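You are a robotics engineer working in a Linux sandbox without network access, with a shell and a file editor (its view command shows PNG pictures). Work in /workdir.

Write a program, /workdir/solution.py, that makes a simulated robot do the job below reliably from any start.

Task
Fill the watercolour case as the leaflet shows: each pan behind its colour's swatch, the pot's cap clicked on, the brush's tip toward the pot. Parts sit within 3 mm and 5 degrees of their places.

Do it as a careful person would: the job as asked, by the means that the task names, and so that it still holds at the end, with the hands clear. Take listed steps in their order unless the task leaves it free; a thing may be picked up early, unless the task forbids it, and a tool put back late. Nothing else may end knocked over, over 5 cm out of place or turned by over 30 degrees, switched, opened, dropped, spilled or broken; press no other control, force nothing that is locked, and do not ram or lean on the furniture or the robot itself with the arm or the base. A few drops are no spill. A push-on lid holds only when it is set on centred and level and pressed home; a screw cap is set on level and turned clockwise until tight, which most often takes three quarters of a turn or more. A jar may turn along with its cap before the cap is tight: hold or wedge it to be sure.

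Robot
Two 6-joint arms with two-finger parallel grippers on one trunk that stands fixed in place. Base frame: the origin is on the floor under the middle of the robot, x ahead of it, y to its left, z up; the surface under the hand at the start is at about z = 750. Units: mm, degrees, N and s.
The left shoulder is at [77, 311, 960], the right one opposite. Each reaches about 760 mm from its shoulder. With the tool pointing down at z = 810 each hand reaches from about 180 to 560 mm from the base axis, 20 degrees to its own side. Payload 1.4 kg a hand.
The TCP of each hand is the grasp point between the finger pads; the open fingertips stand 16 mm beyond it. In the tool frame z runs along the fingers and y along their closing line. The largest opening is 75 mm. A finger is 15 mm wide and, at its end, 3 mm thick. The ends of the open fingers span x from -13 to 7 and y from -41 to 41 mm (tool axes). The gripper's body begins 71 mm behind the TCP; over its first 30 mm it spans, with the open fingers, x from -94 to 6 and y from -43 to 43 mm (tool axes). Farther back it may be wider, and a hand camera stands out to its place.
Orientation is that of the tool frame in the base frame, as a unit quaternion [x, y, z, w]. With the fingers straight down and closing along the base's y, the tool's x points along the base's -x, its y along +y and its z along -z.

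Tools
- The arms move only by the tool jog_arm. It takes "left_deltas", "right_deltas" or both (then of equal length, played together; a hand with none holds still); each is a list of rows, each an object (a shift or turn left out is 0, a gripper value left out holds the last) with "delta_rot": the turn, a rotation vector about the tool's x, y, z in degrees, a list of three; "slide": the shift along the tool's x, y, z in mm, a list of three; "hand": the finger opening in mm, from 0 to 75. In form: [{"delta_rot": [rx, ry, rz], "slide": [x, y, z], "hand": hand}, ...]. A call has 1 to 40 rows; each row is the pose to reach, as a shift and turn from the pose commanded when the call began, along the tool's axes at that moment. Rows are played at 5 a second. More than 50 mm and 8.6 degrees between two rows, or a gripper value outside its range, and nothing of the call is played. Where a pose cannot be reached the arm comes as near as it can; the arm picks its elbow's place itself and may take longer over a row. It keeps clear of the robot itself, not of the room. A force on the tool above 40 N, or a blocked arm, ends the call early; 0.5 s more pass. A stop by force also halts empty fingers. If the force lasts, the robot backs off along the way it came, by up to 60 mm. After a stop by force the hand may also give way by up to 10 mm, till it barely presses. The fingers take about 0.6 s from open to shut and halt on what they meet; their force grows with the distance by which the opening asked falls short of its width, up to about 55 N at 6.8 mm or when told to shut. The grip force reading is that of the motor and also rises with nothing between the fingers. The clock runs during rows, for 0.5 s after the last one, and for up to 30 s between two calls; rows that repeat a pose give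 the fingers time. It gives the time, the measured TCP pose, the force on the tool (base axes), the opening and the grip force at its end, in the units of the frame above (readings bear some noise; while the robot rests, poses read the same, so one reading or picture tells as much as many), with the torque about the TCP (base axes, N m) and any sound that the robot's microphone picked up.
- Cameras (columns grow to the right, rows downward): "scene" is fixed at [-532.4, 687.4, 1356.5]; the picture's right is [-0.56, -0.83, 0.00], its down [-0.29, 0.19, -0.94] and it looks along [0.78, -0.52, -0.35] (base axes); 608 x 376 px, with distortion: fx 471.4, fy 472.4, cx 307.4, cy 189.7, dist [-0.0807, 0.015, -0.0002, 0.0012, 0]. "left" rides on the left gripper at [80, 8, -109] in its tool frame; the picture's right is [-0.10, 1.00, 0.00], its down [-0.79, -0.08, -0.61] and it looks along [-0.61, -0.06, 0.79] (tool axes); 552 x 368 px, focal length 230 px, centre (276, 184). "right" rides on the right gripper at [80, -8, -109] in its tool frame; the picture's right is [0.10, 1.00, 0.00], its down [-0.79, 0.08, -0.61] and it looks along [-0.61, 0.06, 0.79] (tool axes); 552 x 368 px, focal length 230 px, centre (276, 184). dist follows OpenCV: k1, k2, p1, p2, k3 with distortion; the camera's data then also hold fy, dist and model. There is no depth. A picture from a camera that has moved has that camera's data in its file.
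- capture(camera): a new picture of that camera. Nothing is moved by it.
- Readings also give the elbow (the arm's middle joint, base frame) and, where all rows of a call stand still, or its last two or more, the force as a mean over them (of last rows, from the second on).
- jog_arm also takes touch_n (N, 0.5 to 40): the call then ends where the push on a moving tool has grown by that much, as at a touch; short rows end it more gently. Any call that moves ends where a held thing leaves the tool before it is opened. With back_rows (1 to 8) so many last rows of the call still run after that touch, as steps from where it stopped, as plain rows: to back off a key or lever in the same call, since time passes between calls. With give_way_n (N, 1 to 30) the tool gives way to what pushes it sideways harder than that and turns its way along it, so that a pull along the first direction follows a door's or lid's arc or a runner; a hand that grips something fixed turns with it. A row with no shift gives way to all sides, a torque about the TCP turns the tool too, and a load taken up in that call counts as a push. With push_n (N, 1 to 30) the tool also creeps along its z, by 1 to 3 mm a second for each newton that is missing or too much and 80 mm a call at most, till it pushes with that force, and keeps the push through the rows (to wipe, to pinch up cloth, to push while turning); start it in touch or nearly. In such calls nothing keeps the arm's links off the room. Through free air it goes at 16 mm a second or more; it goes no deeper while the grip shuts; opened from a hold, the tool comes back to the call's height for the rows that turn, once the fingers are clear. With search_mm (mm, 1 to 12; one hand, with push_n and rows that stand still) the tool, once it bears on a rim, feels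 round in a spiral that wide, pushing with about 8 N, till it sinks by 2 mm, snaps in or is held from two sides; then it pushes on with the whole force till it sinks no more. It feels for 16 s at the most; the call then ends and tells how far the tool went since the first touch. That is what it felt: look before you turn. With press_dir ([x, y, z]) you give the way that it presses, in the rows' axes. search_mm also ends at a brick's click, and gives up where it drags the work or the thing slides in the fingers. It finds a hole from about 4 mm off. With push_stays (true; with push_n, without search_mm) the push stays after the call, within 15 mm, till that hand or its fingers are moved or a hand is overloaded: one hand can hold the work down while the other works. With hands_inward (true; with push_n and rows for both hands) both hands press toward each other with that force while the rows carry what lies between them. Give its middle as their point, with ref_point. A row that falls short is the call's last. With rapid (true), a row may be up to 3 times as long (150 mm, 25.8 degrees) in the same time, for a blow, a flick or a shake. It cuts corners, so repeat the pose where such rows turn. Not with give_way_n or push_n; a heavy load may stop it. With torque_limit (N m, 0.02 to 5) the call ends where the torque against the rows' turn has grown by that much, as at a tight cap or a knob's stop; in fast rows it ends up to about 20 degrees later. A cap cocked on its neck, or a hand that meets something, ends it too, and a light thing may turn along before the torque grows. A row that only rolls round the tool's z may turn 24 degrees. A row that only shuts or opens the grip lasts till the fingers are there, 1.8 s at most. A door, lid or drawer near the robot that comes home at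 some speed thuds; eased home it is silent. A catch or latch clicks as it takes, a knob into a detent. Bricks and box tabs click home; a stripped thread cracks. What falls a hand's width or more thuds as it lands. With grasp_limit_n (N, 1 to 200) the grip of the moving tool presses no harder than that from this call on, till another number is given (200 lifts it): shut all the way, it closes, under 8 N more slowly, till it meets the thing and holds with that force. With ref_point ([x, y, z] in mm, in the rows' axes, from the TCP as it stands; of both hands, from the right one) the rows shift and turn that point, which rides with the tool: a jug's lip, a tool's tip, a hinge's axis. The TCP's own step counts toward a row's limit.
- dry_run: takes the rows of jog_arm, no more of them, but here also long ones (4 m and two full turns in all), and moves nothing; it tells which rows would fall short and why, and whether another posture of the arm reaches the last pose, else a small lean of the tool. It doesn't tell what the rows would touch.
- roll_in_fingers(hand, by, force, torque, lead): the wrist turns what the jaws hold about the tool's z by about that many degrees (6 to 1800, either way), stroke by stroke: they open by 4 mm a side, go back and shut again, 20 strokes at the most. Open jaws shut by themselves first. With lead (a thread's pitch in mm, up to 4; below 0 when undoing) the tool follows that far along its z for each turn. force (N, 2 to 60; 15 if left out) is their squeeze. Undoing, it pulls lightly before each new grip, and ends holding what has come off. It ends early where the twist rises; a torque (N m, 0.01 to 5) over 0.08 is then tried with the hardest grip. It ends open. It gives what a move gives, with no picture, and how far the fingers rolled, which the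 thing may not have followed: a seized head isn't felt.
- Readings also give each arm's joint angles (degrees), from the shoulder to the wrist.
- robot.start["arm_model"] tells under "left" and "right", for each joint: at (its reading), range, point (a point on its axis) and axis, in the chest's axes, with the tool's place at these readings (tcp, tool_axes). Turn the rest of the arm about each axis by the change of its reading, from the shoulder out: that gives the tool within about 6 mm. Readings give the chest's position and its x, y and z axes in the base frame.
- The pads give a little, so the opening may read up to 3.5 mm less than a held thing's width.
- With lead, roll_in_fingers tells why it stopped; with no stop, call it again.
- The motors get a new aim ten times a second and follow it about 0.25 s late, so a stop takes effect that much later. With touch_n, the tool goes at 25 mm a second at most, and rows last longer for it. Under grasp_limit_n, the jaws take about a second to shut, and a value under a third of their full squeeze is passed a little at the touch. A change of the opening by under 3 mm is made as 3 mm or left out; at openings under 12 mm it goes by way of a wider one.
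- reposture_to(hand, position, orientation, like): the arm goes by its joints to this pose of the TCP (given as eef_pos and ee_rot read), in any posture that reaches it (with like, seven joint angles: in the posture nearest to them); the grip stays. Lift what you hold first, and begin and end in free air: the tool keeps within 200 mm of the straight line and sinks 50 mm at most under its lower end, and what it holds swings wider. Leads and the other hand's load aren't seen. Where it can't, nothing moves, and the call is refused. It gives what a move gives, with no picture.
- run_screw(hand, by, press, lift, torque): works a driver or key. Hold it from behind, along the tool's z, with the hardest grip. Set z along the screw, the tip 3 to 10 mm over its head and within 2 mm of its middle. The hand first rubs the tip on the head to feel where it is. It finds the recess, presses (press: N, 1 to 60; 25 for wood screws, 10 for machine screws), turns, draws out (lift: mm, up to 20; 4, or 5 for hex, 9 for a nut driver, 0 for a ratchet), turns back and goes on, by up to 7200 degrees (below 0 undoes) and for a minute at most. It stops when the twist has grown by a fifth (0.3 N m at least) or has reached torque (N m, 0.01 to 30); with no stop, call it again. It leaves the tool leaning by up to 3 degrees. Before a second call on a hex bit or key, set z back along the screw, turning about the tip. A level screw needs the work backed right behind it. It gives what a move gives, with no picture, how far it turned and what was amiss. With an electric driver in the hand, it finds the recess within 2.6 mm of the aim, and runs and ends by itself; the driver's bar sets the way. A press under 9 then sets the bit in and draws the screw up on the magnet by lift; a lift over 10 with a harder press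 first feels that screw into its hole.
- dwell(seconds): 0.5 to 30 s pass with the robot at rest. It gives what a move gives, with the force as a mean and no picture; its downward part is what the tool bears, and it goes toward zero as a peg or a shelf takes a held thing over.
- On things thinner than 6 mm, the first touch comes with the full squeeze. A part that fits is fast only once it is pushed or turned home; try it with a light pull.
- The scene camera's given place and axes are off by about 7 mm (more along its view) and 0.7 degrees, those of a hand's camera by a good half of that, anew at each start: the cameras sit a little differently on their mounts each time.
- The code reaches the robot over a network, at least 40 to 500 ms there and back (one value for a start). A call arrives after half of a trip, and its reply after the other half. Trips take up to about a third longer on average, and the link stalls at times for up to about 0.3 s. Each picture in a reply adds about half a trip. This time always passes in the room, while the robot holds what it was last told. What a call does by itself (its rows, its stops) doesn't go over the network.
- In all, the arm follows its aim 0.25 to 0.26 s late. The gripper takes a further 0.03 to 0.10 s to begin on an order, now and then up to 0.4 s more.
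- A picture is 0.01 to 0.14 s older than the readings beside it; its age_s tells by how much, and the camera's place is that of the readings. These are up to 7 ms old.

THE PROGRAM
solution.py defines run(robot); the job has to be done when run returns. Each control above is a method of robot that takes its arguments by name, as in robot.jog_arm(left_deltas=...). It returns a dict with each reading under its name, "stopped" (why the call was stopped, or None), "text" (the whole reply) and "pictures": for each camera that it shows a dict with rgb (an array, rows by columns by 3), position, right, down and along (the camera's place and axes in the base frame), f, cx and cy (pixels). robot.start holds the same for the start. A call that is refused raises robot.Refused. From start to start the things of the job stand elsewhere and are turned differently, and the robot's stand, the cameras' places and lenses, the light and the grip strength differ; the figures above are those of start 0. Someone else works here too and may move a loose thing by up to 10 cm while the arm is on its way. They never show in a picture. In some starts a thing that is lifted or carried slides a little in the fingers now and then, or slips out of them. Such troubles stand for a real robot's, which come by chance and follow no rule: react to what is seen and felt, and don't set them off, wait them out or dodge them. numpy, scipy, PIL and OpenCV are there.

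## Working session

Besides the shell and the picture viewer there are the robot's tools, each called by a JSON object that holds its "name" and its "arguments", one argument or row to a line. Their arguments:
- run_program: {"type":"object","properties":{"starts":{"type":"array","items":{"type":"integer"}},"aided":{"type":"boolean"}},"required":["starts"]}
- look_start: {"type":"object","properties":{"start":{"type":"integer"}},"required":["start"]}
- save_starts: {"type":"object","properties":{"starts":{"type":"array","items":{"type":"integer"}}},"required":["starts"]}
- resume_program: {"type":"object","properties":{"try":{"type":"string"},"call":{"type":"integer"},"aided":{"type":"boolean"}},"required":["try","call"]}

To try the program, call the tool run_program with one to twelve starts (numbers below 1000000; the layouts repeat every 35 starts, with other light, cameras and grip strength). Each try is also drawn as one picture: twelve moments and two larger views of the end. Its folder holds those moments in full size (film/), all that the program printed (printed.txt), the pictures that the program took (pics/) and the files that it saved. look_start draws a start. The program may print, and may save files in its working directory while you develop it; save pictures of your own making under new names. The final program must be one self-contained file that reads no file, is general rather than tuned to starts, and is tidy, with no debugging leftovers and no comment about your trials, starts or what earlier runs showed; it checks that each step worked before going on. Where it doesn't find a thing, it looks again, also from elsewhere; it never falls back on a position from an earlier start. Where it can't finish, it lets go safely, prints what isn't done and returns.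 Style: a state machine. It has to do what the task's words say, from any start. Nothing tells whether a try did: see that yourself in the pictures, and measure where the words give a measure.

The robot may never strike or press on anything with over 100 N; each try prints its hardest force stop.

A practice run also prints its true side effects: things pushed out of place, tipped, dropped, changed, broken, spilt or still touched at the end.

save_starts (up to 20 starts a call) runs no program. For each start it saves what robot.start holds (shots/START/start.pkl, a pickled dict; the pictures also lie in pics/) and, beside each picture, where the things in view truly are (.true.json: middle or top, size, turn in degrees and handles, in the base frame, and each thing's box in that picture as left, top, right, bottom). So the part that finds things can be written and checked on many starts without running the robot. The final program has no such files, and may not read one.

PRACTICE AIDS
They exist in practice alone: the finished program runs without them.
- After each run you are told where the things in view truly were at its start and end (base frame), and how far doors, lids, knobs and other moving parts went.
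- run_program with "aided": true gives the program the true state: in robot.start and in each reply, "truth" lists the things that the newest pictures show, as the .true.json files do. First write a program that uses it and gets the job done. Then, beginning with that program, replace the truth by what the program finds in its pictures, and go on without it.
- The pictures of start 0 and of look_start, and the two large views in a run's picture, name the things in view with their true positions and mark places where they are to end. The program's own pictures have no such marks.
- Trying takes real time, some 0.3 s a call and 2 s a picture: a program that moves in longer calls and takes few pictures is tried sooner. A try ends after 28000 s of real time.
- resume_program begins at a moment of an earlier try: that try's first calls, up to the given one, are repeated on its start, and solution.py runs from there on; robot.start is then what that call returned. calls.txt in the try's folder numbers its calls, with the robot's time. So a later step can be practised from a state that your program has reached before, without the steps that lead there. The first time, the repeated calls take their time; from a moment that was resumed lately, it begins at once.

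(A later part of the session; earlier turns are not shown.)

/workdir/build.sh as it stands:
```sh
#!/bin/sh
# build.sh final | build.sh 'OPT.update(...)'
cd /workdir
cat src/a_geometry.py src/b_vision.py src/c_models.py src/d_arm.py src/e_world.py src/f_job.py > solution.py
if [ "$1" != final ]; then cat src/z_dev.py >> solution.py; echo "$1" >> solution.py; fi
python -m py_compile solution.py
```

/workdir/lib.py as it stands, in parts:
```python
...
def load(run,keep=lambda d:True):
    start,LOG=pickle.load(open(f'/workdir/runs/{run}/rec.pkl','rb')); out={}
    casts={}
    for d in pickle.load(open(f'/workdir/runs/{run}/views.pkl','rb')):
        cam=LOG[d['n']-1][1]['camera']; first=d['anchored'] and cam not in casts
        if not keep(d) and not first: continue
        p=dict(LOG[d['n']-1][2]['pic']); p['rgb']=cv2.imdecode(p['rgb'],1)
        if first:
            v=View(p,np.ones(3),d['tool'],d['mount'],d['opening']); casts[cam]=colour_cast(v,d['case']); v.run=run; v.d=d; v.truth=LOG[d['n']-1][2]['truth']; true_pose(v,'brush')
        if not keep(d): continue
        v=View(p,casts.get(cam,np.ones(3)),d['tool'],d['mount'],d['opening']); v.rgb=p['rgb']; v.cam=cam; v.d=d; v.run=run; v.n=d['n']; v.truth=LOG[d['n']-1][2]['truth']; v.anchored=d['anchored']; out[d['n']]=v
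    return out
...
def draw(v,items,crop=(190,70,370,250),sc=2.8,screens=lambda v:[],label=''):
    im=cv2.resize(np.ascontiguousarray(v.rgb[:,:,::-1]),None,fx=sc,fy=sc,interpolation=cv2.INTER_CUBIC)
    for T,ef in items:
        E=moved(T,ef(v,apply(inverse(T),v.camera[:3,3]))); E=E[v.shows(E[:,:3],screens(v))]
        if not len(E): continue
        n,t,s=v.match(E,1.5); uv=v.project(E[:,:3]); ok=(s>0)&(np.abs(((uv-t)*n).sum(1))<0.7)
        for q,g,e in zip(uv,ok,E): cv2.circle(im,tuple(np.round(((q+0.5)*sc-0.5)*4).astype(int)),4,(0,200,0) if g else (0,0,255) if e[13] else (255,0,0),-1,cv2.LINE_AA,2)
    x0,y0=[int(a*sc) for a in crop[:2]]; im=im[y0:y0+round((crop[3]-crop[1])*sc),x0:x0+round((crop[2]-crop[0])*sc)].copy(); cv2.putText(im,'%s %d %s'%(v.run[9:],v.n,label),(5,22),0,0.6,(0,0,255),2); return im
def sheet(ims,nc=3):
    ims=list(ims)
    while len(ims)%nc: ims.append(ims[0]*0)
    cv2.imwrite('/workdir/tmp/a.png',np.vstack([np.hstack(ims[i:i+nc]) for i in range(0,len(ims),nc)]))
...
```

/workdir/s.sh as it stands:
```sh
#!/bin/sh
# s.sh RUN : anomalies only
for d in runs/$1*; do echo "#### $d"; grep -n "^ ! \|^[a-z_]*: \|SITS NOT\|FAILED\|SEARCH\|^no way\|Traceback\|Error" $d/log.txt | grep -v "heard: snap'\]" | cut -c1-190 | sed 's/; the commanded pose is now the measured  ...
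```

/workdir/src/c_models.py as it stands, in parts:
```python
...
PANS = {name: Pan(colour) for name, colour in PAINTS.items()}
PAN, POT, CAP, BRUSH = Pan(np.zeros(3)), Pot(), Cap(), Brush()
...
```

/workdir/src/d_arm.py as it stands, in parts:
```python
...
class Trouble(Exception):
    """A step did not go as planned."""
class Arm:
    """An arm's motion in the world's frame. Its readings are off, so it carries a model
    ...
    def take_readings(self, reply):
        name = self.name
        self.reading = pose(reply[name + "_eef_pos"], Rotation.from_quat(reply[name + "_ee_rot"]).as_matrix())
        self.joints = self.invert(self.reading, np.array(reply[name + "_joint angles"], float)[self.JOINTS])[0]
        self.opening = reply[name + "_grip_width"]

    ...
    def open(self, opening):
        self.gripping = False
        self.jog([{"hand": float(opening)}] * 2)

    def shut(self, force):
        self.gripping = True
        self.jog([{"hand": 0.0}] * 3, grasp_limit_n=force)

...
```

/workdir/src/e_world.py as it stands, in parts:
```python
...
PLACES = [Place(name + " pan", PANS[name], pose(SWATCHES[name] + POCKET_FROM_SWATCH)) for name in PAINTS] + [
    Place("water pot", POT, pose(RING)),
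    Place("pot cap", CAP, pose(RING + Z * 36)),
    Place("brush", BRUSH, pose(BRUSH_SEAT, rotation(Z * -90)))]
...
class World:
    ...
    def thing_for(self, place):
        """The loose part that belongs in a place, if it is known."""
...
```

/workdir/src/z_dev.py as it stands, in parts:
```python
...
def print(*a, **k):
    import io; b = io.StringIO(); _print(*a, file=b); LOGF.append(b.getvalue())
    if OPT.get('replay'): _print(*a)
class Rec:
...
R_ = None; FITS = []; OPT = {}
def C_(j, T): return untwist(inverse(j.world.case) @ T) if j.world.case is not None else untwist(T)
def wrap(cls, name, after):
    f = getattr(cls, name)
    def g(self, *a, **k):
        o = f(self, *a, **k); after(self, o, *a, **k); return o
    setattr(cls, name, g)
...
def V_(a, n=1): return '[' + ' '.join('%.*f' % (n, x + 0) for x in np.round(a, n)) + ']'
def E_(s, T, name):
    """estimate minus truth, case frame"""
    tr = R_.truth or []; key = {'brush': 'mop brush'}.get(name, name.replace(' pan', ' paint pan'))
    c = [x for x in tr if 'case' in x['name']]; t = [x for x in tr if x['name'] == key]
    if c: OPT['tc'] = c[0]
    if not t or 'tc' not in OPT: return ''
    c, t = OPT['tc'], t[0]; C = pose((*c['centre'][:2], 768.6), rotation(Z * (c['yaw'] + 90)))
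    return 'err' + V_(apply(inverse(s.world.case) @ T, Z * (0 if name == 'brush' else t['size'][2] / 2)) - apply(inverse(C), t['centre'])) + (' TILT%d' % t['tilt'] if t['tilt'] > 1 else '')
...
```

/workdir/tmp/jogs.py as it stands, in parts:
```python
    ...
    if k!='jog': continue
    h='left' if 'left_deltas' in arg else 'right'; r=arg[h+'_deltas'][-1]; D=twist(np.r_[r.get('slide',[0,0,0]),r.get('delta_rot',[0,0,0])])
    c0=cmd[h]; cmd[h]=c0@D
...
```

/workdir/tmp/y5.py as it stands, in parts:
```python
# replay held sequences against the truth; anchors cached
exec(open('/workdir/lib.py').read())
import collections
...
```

```bash
cd /workdir && cat > tmp/z1.py <<'EOF'
exec(open('/workdir/lib.py').read())
for run in sorted(os.listdir('runs')):
    if run<'009' or not os.path.exists(f'runs/{run}/rec.pkl'): continue
    if 'left the tool' not in open(f'runs/{run}/log.txt').read(): continue
    st,L=pickle.load(open(f'runs/{run}/rec.pkl','rb'))
    for i,(k,a,o) in enumerate(L):
        if k=='jog' and 'left the tool' in str(o['stopped']):
            h='left' if 'left_deltas' in a else 'right'; p=next(x for x in L[i-1::-1] if x[0]=='jog' and h+'_deltas' in x[1]); g=next(x for x in L[i-1::-1] if x[0]=='jog' and 'grasp_limit_n' in x[1])
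            b=next(x[2]['truth'] for x in L[i::-1] if x[0]=='cap'); c=[t for x in L[i:i+8] if x[0]=='cap' for t in x[2]['truth'] or []]
            mv=[(t['name'],t['centre'],t['tilt']) for t in c for u in b or [] if u['name']==t['name'] and np.linalg.norm(np.subtract(u['centre'],t['centre']))>2][:1]
            print(run,i+1,o['stopped'][:18],'of',len(a[h+'_deltas']),'moved since grip',np.subtract(o[h+'_eef_pos'],g[2][h+'_eef_pos']).round(),'dt %.1f'%(o['clock']-g[2]['clock']),'w',p[2][h+'_grip_width'],o[h+'_grip_width'],mv)
EOF
python tmp/z1.py; grep -h "SLIP" runs/01[45]*/log.txt | awk '{print}' | cut -c1-140 | head -24
```

```text
009_start4 48 stopped in row 6 ( of 6 moved since grip [ 0. -1. 33.] dt 2.2 w 38.8 18.6 [('water pot', [609.0, -168.0, 782.0], 0)]
011_start27 573 stopped in row 6 ( of 6 moved since grip [-0. -1. 36.] dt 3.0 w 26.2 6.7 [('black paint pan', [482.0, 233.0, 769.0], 0)]
012_start27 339 stopped in row 5 ( of 19 moved since grip [22. 49. 53.] dt 4.6 w 26.4 6.9 [('green paint pan', [505.0, -274.0, 769.0], 0)]
012_start27 353 stopped in row 8 ( of 17 moved since grip [ 29. 104.  42.] dt 5.7 w 26.4 0.0 [('green paint pan', [530.0, -187.0, 783.0], 0)]
013_start2 119 stopped in row 5 ( of 6 moved since grip [-2.  0. 36.] dt 3.0 w 26.2 11.5 [('red paint pan', [503.0, 167.0, 769.0], 0)]
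013_start22 358 stopped in row 4 ( of 6 moved since grip [ 0.  1. 34.] dt 1.5 w 26.2 15.0 [('grey paint pan', [487.0, -311.0, 769.0], 0)]
015_start77 163 stopped in row 6 ( of 7 moved since grip [-2. -2. 47.] dt 2.4 w 26.0 14.4 [('pink paint pan', [360.0, -12.0, 759.0], 0)]
   #76 A0.4 q1.00 s0.36 SLIP [0.5 0.9 3.0] q1.00/0.81 at [3.1 -0.9 8.7 -0.1 -4.0 0.1] err[1.5 0.3 0.2]
   #454 A1.2 q0.93 s0.30 SLIP [-4.9 -3.4 4.6] q0.81/0.74 at [-0.6 0.0 8.5 0.3 -1.1 0.2] err[-2.3 -0.3 1.6]
   #518 A1.8 q0.87 s0.29 SLIP [0.8 0.9 2.8] q0.91/0.63 at [1.0 -3.4 18.6 -1.2 0.1 -1.7] err[1.1 1.1 -1.4] TILT91
   #376 A0.9 q0.89 s0.40 SLIP [-1.7 -4.3 0.9] q1.00/0.94 at [1.2 0.7 3.9 -0.1 -0.5 0.3] err[-0.8 -0.5 -0.5]
   #158 none q0.72 s0.02 SLIP [-1.7 -0.4 0.4] q1.00/0.81 w 26.0 err[-3.9 3.4 -2.0]
   #70 A1.2 q0.72 s0.15 SLIP [-0.8 4.2 0.9] q0.96/0.74 w 26.1 err[-3.8 5.6 -5.8]
   #193 A0.6 q0.97 s0.55 SLIP [-0.8 -2.6 5.7] q0.93/0.77 at [3.2 -0.4 12.5 0.0 -6.0 0.2] err[0.3 0.6 2.1]
   #390 A1.0 q0.90 s0.29 SLIP [-0.3 -0.7 -2.0] q0.82/0.69 at [1.3 -0.2 5.1 0.7 1.9 0.0] err[0.0 -0.6 -0.3] TILT2
   #50 A0.1 q0.81 s0.12 SLIP [-1.1 -2.4 0.1] q0.97/0.78 w 26.5 err[-1.3 -0.8 -0.2]
   #60 A0.2 q0.89 s0.31 SLIP [0.8 2.5 -0.3] q1.00/0.74 at [0.8 -0.3 0.1 -0.4 -0.8 -0.2] err[0.6 -0.2 -0.3]
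   #178 A0.9 q0.96 s0.53 SLIP [0.0 4.5 -0.9] q0.95/0.81 at [0.1 0.2 22.7 -0.2 1.4 -0.3] err[-0.7 0.1 0.3] TILT2
   #474 A0.5 q0.83 s0.33 SLIP [1.1 -0.5 -1.0] q0.69/0.39 w 8.8 err[1.0 -3.0 -1.0] TILT90
   #479 A0.3 q0.83 s0.38 SLIP [1.6 0.9 0.5] q0.93/0.52 at [-0.6 1.5 12.9 -0.8 0.1 -0.6] err[1.4 -2.1 -2.1] TILT92
   #481 A0.7 q0.84 s0.37 SLIP [1.7 0.6 0.3] q0.95/0.54 at [0.3 -0.3 13.1 -0.7 -0.1 -0.5] err[1.3 -1.8 -1.9] TILT91
   #483 A0.6 q0.80 s0.33 SLIP [1.8 0.4 0.1] q0.77/0.45 at [-1.0 -1.0 1.5 0.1 0.1 -0.1] err[1.0 -1.5 -1.5] TILT92
```

```bash
cd /workdir && cat >> src/z_dev.py <<'EOF'
# fault injection: the part leaves the fingers somewhere on its first carry
_jog = Arm.jog; DROPPED = set()
def jog(self, rows, **o):
    j = OPT.get('job')
    if OPT.get('drop') and j.world.held and OPT['state'] == 'put' and len(rows) > 7 and j.place.name not in DROPPED and any(k in j.place.name for k in OPT['drop']):
        DROPPED.add(j.place.name); rng = np.random.default_rng([OPT.get('seed', 0), PLACES.index(j.place), int(abs(R_.start['left_eef_pos'][0]) * 10)])
        k = int(rng.uniform(0.25, 0.85) * len(rows)); w = self.opening + 5
        _jog(self, [dict(r, hand=w) if i >= k - 1 else r for i, r in enumerate(rows[:k + 1])]); _jog(self, [{'hand': 0.0}] * 3)
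        raise Trouble('INJECTED drop at %s' % V_(C_(j, self.tool @ j.world.hold)[:3], 0))
    return _jog(self, rows, **o)
Arm.jog = jog
def search_(s, o):
    key = {'brush': 'mop brush'}.get(s.place.name, s.place.name.replace(' pan', ' paint pan')); t = s.world.thing_for(s.place)
    tr = next((x for l in R_.log[::-1][:30] if l[0] == 'cap' for x in l[2]['truth'] or [] if x['name'] == key), None)
    print(' ! searched', s.place.name, t and V_(C_(s, t.pose), 0), 'true', tr and (tr['centre'], tr['yaw'], tr['tilt']), t and E_(s, t.pose, s.place.name))
wrap(Job, 'search', search_)
EOF
./build.sh 'OPT.update(drop=["pan","pot","brush"])'
```

```text
(no output)
```

{"name": "run_program", "arguments": {
  "starts": [80,81],
  "aided": true
}}

```text
start 80: the program ran to its end; ended at 764 s after 476 calls; force stops 0; side effects: none; picture: runs/016_start80/film.png
truly, at the start (base frame, mm): yellow paint pan middle [520.0, -195.0, 769.0], turned -93.0 degrees; beige paint pan middle [440.0, 262.0, 769.0], turned -89.0 degrees; orange paint pan middle [440.0, -329.0, 769.0], turned -87.0 degrees; red paint pan middle [520.0, 329.0, 769.0], turned -83.0 degrees; pink paint pan middle [440.0, 195.0, 769.0], turned -100.0 degrees; purple paint pan middle [536.0, -243.0, 769.0], turned -177.0 degrees; blue paint pan middle [520.0, 262.0, 769.0], turned -94.0 degrees; teal paint pan middle [539.0, -324.0, 769.0], turned -91.0 degrees; green paint pan middle [440.0, -195.0, 769.0], turned -88.0 degrees; brown paint pan middle [520.0, 195.0, 769.0], turned -84.0 degrees; grey paint pan middle [440.0, -262.0, 769.0], turned -98.0 degrees; black paint pan middle [440.0, 329.0, 769.0], turned -99.0 degrees; water pot middle [610.0, -215.0, 782.0], turned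 -90.0 degrees; mop brush middle [620.0, 257.0, 778.0], turned 54.0 degrees; pot cap middle [610.0, -300.0, 767.0], turned -90.0 degrees; blue t-shirt middle [392.0, 791.0, 760.0], its own corners (two of the hem, then the upper outer ends) [[192.0, 942.0, 752.0], [215.0, 630.0, 752.0], [504.0, 579.0, 754.0], [489.0, 964.0, 751.0]], the middle of its top edge [500.0, 792.0, 752.0], 56% lying open
truly, at the end (base frame, mm): yellow paint pan middle [544.0, 113.0, 777.0], turned -90.0 degrees; beige paint pan middle [462.0, 245.0, 769.0], turned -89.0 degrees; orange paint pan middle [554.0, -189.0, 769.0], turned 84.0 degrees; red paint pan middle [558.0, 226.0, 769.0], turned -85.0 degrees; pink paint pan middle [440.0, 195.0, 769.0], turned -100.0 degrees; purple paint pan middle [536.0, -243.0, 769.0], turned -177.0 degrees; blue paint pan middle [520.0, 262.0, 769.0], turned -94.0 degrees; teal paint pan middle [539.0, -324.0, 769.0], turned -91.0 degrees; green paint pan middle [440.0, -195.0, 769.0], turned -88.0 degrees; brown paint pan middle [520.0, 195.0, 769.0], turned -84.0 degrees; grey paint pan middle [440.0, -262.0, 769.0], turned -98.0 degrees; black paint pan middle [440.0, 329.0, 769.0], turned -99.0 degrees; water pot middle [610.0, -215.0, 782.0], turned -90.0 degrees; mop brush middle [620.0, 257.0, 778.0], turned 44.0 degrees; pot cap middle [610.0, -300.0, 767.0], turned -90.0 degrees
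Not done: beige pan, orange pan, red pan, pink pan, purple pan, blue pan, teal pan, green pan, brown pan, grey pan, black pan, water pot, pot cap, brucalls 476 pics 182 cpu 77 troubles 30

start 81: the program ran to its end; ended at 948 s after 570 calls; force stops 0; side effects: none; picture: runs/016_start81/film.png
truly, at the start (base frame, mm): yellow paint pan middle [520.0, -245.0, 769.0], turned -93.0 degrees; beige paint pan middle [452.0, 222.0, 769.0], turned 178.0 degrees; orange paint pan middle [440.0, -379.0, 769.0], turned -87.0 degrees; red paint pan middle [520.0, 279.0, 769.0], turned -83.0 degrees; pink paint pan middle [440.0, 145.0, 769.0], turned -100.0 degrees; purple paint pan middle [539.0, -330.0, 769.0], turned -179.0 degrees; blue paint pan middle [520.0, 212.0, 769.0], turned -94.0 degrees; teal paint pan middle [520.0, -379.0, 769.0], turned -92.0 degrees; green paint pan middle [440.0, -245.0, 769.0], turned -88.0 degrees; brown paint pan middle [520.0, 145.0, 769.0], turned -84.0 degrees; grey paint pan middle [440.0, -312.0, 769.0], turned -98.0 degrees; black paint pan middle [440.0, 279.0, 769.0], turned -99.0 degrees; water pot middle [610.0, -265.0, 782.0], turned -90.0 degrees; mop brush middle [620.0, 207.0, 778.0], turned 54.0 degrees; pot cap middle [610.0, -350.0, 767.0], turned -90.0 degrees; blue t-shirt middle [392.0, 741.0, 760.0], its own corners (two of the hem, then the upper outer ends) [[192.0, 892.0, 752.0], [215.0, 580.0, 752.0], [505.0, 529.0, 754.0], [489.0, 914.0, 751.0]], the middle of its top edge [500.0, 741.0, 752.0], 56% lying open
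truly, at the end (base frame, mm): yellow paint pan middle [490.0, 59.0, 783.0], turned -70.0 degrees; beige paint pan middle [496.0, 20.0, 777.0], turned -77.0 degrees; orange paint pan middle [502.0, -12.0, 777.0], turned -77.0 degrees; red paint pan middle [583.0, 173.0, 769.0], turned -73.0 degrees; pink paint pan middle [517.0, -74.0, 777.0], turned -77.0 degrees; purple paint pan middle [534.0, -160.0, 783.0], turned 109.0 degrees; blue paint pan middle [420.0, 35.0, 777.0], turned -77.0 degrees; teal paint pan middle [515.0, -136.0, 785.0], turned -70.0 degrees; green paint pan middle [440.0, -245.0, 769.0], turned -88.0 degrees; brown paint pan middle [520.0, 146.0, 769.0], turned -84.0 degrees; grey paint pan middle [440.0, -312.0, 769.0], turned -98.0 degrees; black paint pan middle [440.0, 279.0, 769.0], turned -99.0 degrees; water pot middle [610.0, -265.0, 782.0], turned -90.0 degrees; mop brush middle [620.0, 207.0, 778.0], turned 52.0 degrees; pot cap middle [610.0, -350.0, 767.0], turned -90.0 degrees; blue t-shirt middle [392.0, 741.0, 760.0], its own corners (two of the hem, then the upper outer ends) [[192.0, 892.0, 752.0], [215.0, 580.0, 752.0], [505.0, 529.0, 754.0], [489.0, 914.0, 751.0]], the middle of its top edge [500.0, 741.0, 752.0], 56% lying open
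Not done: red pan, purple pan, teal pan, green pan, brown pan, grey pan, black pan, water pot, pot cap, brush
calls 570 pics 215 cpu 128 troubles 30
```

```bash
cd /workdir && ./s.sh 016 | grep -v "== SEARCH" | cut -c1-150 | head -120
```

```text
#### runs/016_start80
50:put: INJECTED drop at [-94 17 27]
54: ! searched yellow pan [-142 -5 -15 -11 -1 167] true ([378.0, -5.0, 765.0], -104.0, 20) err[-1.0 0.5 -2.0] TILT20
80:put: INJECTED drop at [-30 213 26]
85:   #123 A1.1 q0.93 s0.70 RELOC FAILED [-25.2 14.0 27.0 -179.5] t2 q0.65/0.56 fz28.2 miss [0.0 -2.8 14.5] err[33.1 -231.0 35.6]
86:pick: the part has gone
90:   #126 A0.5 q0.97 s0.81 RELOC FAILED [-25.2 14.0 27.0 -179.5] t2 q0.57/0.45 fz33.6 miss [1.0 2.3 48.4] err[33.1 -231.0 35.6]
93: ! searched beige pan [-15 3 25 -2 -1 180] true ([462.0, 245.0, 769.0], -89.0, 0) err[42.5 -242.3 33.2]
96:   #130 A1.8 q0.97 s0.63 RELOC FAILED [-15.3 2.7 24.6 179.8] t1 q0.46/0.44 fz20.3 miss [2.7 0.3 46.2] err[42.5 -242.3 33.2]
99:   #132 A2.0 q0.93 s0.62 RELOC FAILED [-71.3 3.4 24.5 179.9] t2 q0.50/0.45 fz24.8 miss [-1.5 -2.5 41.5] err[-13.3 -241.9 33.1]
106:pick: the fingers did not close on the part
115:pick: the fingers did not close on the part
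124:pick: the fingers did not close on the part
132:pick: the fingers did not close on the part
140:pick: the fingers did not close on the part
149:pick: the fingers did not close on the part
158:put: INJECTED drop at [48 -99 27]
167:pick: the fingers did not close on the part
176:pick: the fingers did not close on the part
184:pick: the fingers did not close on the part
193:pick: the fingers did not close on the part
202:pick: the fingers did not close on the part
211:pick: the fingers did not close on the part
219:pick: the fingers did not close on the part
225:   #315 A0.4 q0.86 s0.41 RELOC FAILED [-74.6 -42.2 6.9 178.1] t4 q0.78/0.56 fz4.5 miss [-0.7 0.9 0.2] err[-108.0 146.5 15.5] TILT180
226:pick: the part has gone
241:pick: the fingers did not close on the part
251:put: INJECTED drop at [46 183 26]
260:pick: the fingers did not close on the part
269:pick: the fingers did not close on the part
278:pick: the fingers did not close on the part
287:pick: the fingers did not close on the part
296:pick: the fingers did not close on the part
305:pick: the fingers did not close on the part
313:pick: the fingers did not close on the part
322:pick: the fingers did not close on the part
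331:pick: the fingers did not close on the part
340:pick: the fingers did not close on the part
#### runs/016_start81
41:put: INJECTED drop at [53 -45 28]
47: ! searched yellow pan [31 -96 3 8 -13 46] true ([549.0, -147.0, 783.0], -40.0, 20) err[0.7 -0.7 -2.8] TILT20
84:put: INJECTED drop at [10 127 28]
96:pick: the fingers did not close on the part
100: ! case shifted [-10.64   1.09   0.     0.     0.     4.37]
101:   #141 A42.1 q0.77 s0.34 RELOC FAILED [30.6 151.7 -8.0 -5.5] t0 q0.89/0.78 fz-6.6 miss [-17.4 -6.6 7.6] err[0.8 -1.6 0.6]
104: ! case shifted [-19.19 -17.38   0.     0.     0.     8.68]
105:   #143 A3.2 q0.86 s0.69 RELOC FAILED [1.3 97.5 5.0 -16.3] t2 q0.32/0.35 fz5.7 miss [5.2 1.1 49.1] err[-75.0 -67.4 13.6]
126:put: INJECTED drop at [24 50 27]
130: ! searched orange pan [28 -8 6 -1 1 4] true ([520.0, -66.0, 783.0], -74.0, 0) err[-1.5 0.6 0.8]
154:put: INJECTED drop at [104 156 26]
158: ! searched red pan [20 19 11 -1 -1 0] true ([583.0, 173.0, 769.0], -73.0, 180) err[-124.5 -191.6 20.0] TILT180
161:   #229 A0.9 q0.81 s0.41 RELOC FAILED [19.9 19.2 11.5 0.3] t2 q0.47/0.47 fz26.5 miss [-0.9 1.0 44.4] err[-124.5 -191.6 20.0] TILT180
165:   #233 A1.9 q0.76 s0.31 RELOC FAILED [-45.3 100.9 8.7 2.5] t4 q0.73/0.64 fz10.3 miss [2.1 0.1 17.0] err[-189.0 -110.5 17.3] TILT180
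166:pick: the part has gone
175:pick: the fingers did not close on the part
182:   #261 A0.4 q0.80 s0.37 RELOC FAILED [-48.6 114.8 28.4 1.1] t10 q0.65/0.61 fz27.9 miss [0.2 1.3 1.6] err[-194.2 -95.4 36.8] TILT180
183:pick: the part has gone
189:   #268 A2.1 q0.83 s0.38 RELOC FAILED [-48.8 115.8 31.4 -0.7] t11 q0.76/0.61 fz31.0 miss [1.3 0.8 -0.8] err[-194.3 -94.0 39.8] TILT180
190:pick: the part has gone
195:   #273 A0.6 q0.86 s0.46 RELOC FAILED [-51.8 119.5 37.2 -0.2] t8 q0.77/0.67 fz35.0 miss [1.6 0.5 19.4] err[-196.9 -90.7 45.7] TILT180
196:pick: the part has gone
202:   #280 A0.8 q0.84 s0.41 RELOC FAILED [-51.3 118.2 39.1 0.2] t10 q0.66/0.60 fz38.5 miss [-1.2 -0.9 -0.4] err[-195.9 -91.3 47.5] TILT180
203:pick: the part has gone
208:   #285 A0.5 q0.84 s0.49 RELOC FAILED [-51.5 119.7 43.8 0.7] t13 q0.62/0.57 fz40.8 miss [0.2 0.9 15.9] err[-196.1 -89.3 52.2] TILT180
209:pick: the part has gone
214:   #290 A2.0 q0.85 s0.50 RELOC FAILED [-51.5 121.4 44.5 0.4] t13 q0.61/0.55 fz46.0 miss [0.9 -2.4 16.2] err[-195.8 -87.5 52.8] TILT180
215:pick: the part has gone
219: ! #292 t=477.8 ["right hand out of reach, approached as far as the arm can: row 1 (row 1: the arm can't take that pose from this posture; short b
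221: ! case shifted [-13.5  -15.75   0.     0.     0.    -0.02]
222:   #295 A12.0 q0.86 s0.52 RELOC FAILED [-34.6 136.2 49.8 0.4] t11 q0.64/0.59 fz48.4 miss [-18.0 16.9 27.4] err[-178.2 -73.1 58.2] TILT180
223:pick: the part has gone
227:   #300 none q0.80 s0.15 RELOC FAILED [16.2 227.9 -8.6 156.8] t0 q0.00/0.00 fz-8.6 miss [-3.4 0.0 44.7] err[-17.9 -31.0 0.0]
235: ! case shifted [11.74 17.63  0.    0.    0.   -0.03]
244:put: INJECTED drop at [-98 92 77]
248:   #334 A1.5 q0.84 s0.42 RELOC FAILED [-40.0 125.8 9.4 1.1] t5 q0.50/0.44 fz11.8 miss [0.1 -1.4 45.1] err[82.2 21.3 28.0]
256:pick: the fingers did not close on the part
265:pick: the fingers did not close on the part
274:pick: the fingers did not close on the part
283:pick: the fingers did not close on the part
287:   #389 A3.0 q0.89 s0.47 RELOC FAILED [-45.9 39.1 -1.2 0.7] t5 q0.80/0.56 fz7.1 miss [-3.3 0.9 45.1] err[76.7 -66.9 17.3]
309:put: INJECTED drop at [20 -84 29]
313:   #428 A3.5 q0.84 s0.56 RELOC FAILED [-50.6 122.2 49.8 0.4] t11 q0.41/0.47 fz47.5 miss [-4.9 -3.0 40.3] err[-71.8 225.4 44.2] TILT18
321:pick: the fingers did not close on the part
326:no way to take the purple pan
333:pick: the fingers did not close on the part
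342:pick: the fingers did not close on the part
346:   #469 A0.6 q0.83 s0.57 RELOC FAILED [-47.3 81.1 7.2 1.2] t5 q0.46/0.45 fz17.2 miss [-1.2 0.9 44.3] err[-69.8 182.4 1.7] TILT19
349: ! searched purple pan [-72 -26 27 2 -2 1] true ([534.0, -159.0, 783.0], 106.0, 19) err[-94.1 75.5 21.8] TILT19
354:   #482 A1.3 q0.87 s0.49 RELOC FAILED [-73.5 -19.5 20.6 3.9] t2 q0.64/0.61 fz15.2 miss [0.3 -0.1 0.3] err[-95.1 81.6 15.2] TILT19
355:pick: the part has gone
364:put: INJECTED drop at [60 214 29]
368: ! searched blue pan [81 247 -9 0 0 164] true ([514.0, 194.0, 769.0], -93.0, 0) err[-0.5 -0.4 0.0]
389:put: INJECTED drop at [-9 -32 27]
394: ! searched teal pan [-54 48 13 0 0 0] true ([515.0, -136.0, 785.0], -70.0, 55) err[-61.9 122.5 5.1] TILT55
400:pick: the fingers did not close on the part
409:pick: the fingers did not close on the part
414:   #564 A1.1 q0.80 s0.38 RELOC FAILED [-58.1 48.5 10.0 -0.5] t17 q0.74/0.52 fz6.2 miss [-1.9 -0.2 17.3] err[-66.7 120.8 2.2] TILT55
415:pick: the part has gone
420:   #569 A1.2 q0.80 s0.38 RELOC FAILED [-59.1 48.4 8.7 -1.1] t20 q0.64/0.48 fz3.8 miss [1.3 -0.3 18.1] err[-68.0 120.1 0.8] TILT55
421:pick: the part has gone
```

```bash
cd /workdir && cat > tmp/z2.py <<'EOF'
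exec(open('/workdir/lib.py').read())
ims=[]
for run,name,n0,n1 in (('016_start80','beige pan',112,121),('016_start80','orange pan',225,260),('016_start81','red pan',222,228),('016_start81','teal pan',535,545),('016_start81','purple pan',415,480),('016_start81','beige pan',128,140)):
    best=None
    for n,v in load(run,lambda d:n0<=d['n']<=n1).items():
        t=[x for x in v.truth or [] if x['name']==name.replace(' pan',' paint pan')]
        if t and (best is None or v.d['state']=='search' and best[0].d['state']!='search'): best=v,t[0]
    if not best: print('none',run,name); continue
    v,t=best; print(run,v.n,v.d['state'],t)
    ims.append(draw(v,[(T,PAN.edges) for k,T,p in v.d['things'] if not p and k in PANS],crop=(0,0,552,290),sc=1.2,label=name))
sheet(ims,2)
EOF
OMP_NUM_THREADS=1 python tmp/z2.py | cut -c1-250; sed -n '84,100p' runs/016_start81/log.txt | cut -c1-150
```

```text
016_start80 112 pick {'name': 'beige paint pan', 'centre': [440.0, 262.0, 769.0], 'size': [27.0, 40.0, 18.0], 'yaw': -89.0, 'tilt': 0, 'foot_top_z': [760.0, 778.0]}
016_start80 226 pick {'name': 'orange paint pan', 'centre': [554.0, -189.0, 769.0], 'size': [27.0, 40.0, 18.0], 'yaw': 84.0, 'tilt': 180, 'foot_top_z': [760.0, 778.0]}
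016_start81 225 search {'name': 'red paint pan', 'centre': [583.0, 173.0, 769.0], 'size': [27.0, 40.0, 18.0], 'yaw': -73.0, 'tilt': 180, 'foot_top_z': [760.0, 778.0]}
016_start81 536 search {'name': 'teal paint pan', 'centre': [515.0, -136.0, 785.0], 'size': [27.0, 40.0, 18.0], 'yaw': -70.0, 'tilt': 55, 'foot_top_z': [768.0, 802.0]}
016_start81 474 search {'name': 'purple paint pan', 'centre': [534.0, -159.0, 783.0], 'size': [27.0, 40.0, 18.0], 'yaw': 106.0, 'tilt': 19, 'foot_top_z': [768.0, 798.0]}
016_start81 128 pick {'name': 'beige paint pan', 'centre': [529.0, 105.0, 769.0], 'size': [27.0, 40.0, 18.0], 'yaw': -91.0, 'tilt': 0, 'foot_top_z': [760.0, 778.0]}
put: INJECTED drop at [10 127 28]
== RECOVER beige pan #122 t 205.7
== PLAN beige pan left cost 4.0 pitch 24 open 41  cpu 0.7
== PICK beige pan #124 t 208.5
   #126 A1.0 q0.90 s0.63 reloc [-51.2 80.1 5.0 -3.3] t2 q0.62/0.65 fz7.1 miss [1.9 -4.0 48.9] err[-60.4 -74.7 13.6]
== PLAN beige pan left cost 5.8 pitch 24 open 41  cpu 0.6
== PICK beige pan #126 t 212.1
   #128 A1.0 q0.81 s0.45 reloc [8.8 154.8 -8.3 -1.0] t0 q1.00/0.83 fz-7.9 miss [1.4 -3.2 46.3] err[-0.3 -0.2 0.3]
   #130 A1.9 q0.78 s0.34 reloc [8.8 155.0 -8.4 -1.0] t0 q0.99/0.79 fz-8.2 miss [-1.5 2.3 16.8] err[-0.3 0.0 0.2]
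   #132 A1.5 q0.79 s0.32 reloc [8.4 155.0 -8.0 -1.2] t0 q0.91/0.80 fz-7.5 miss [2.2 0.7 3.7] err[-0.6 0.0 0.6]
   #134 A0.7 q0.79 s0.32 reloc [8.4 155.1 -8.0 -1.2] t0 q0.91/0.78 fz-7.4 miss [2.3 0.6 3.4] err[-0.6 0.1 0.6]
   #136 A0.6 q0.78 s0.32 reloc [8.4 155.0 -8.0 -1.2] t0 q0.89/0.78 fz-7.4 miss [2.3 0.6 3.3] err[-0.6 0.0 0.6]
pick: the fingers did not close on the part
== RECOVER beige pan #137 t 229.7
== PLAN beige pan left cost 5.7 pitch 24 open 41  cpu 0.6
== PICK beige pan #139 t 233.1
 ! case shifted [-10.64   1.09   0.     0.     0.     4.37]
```

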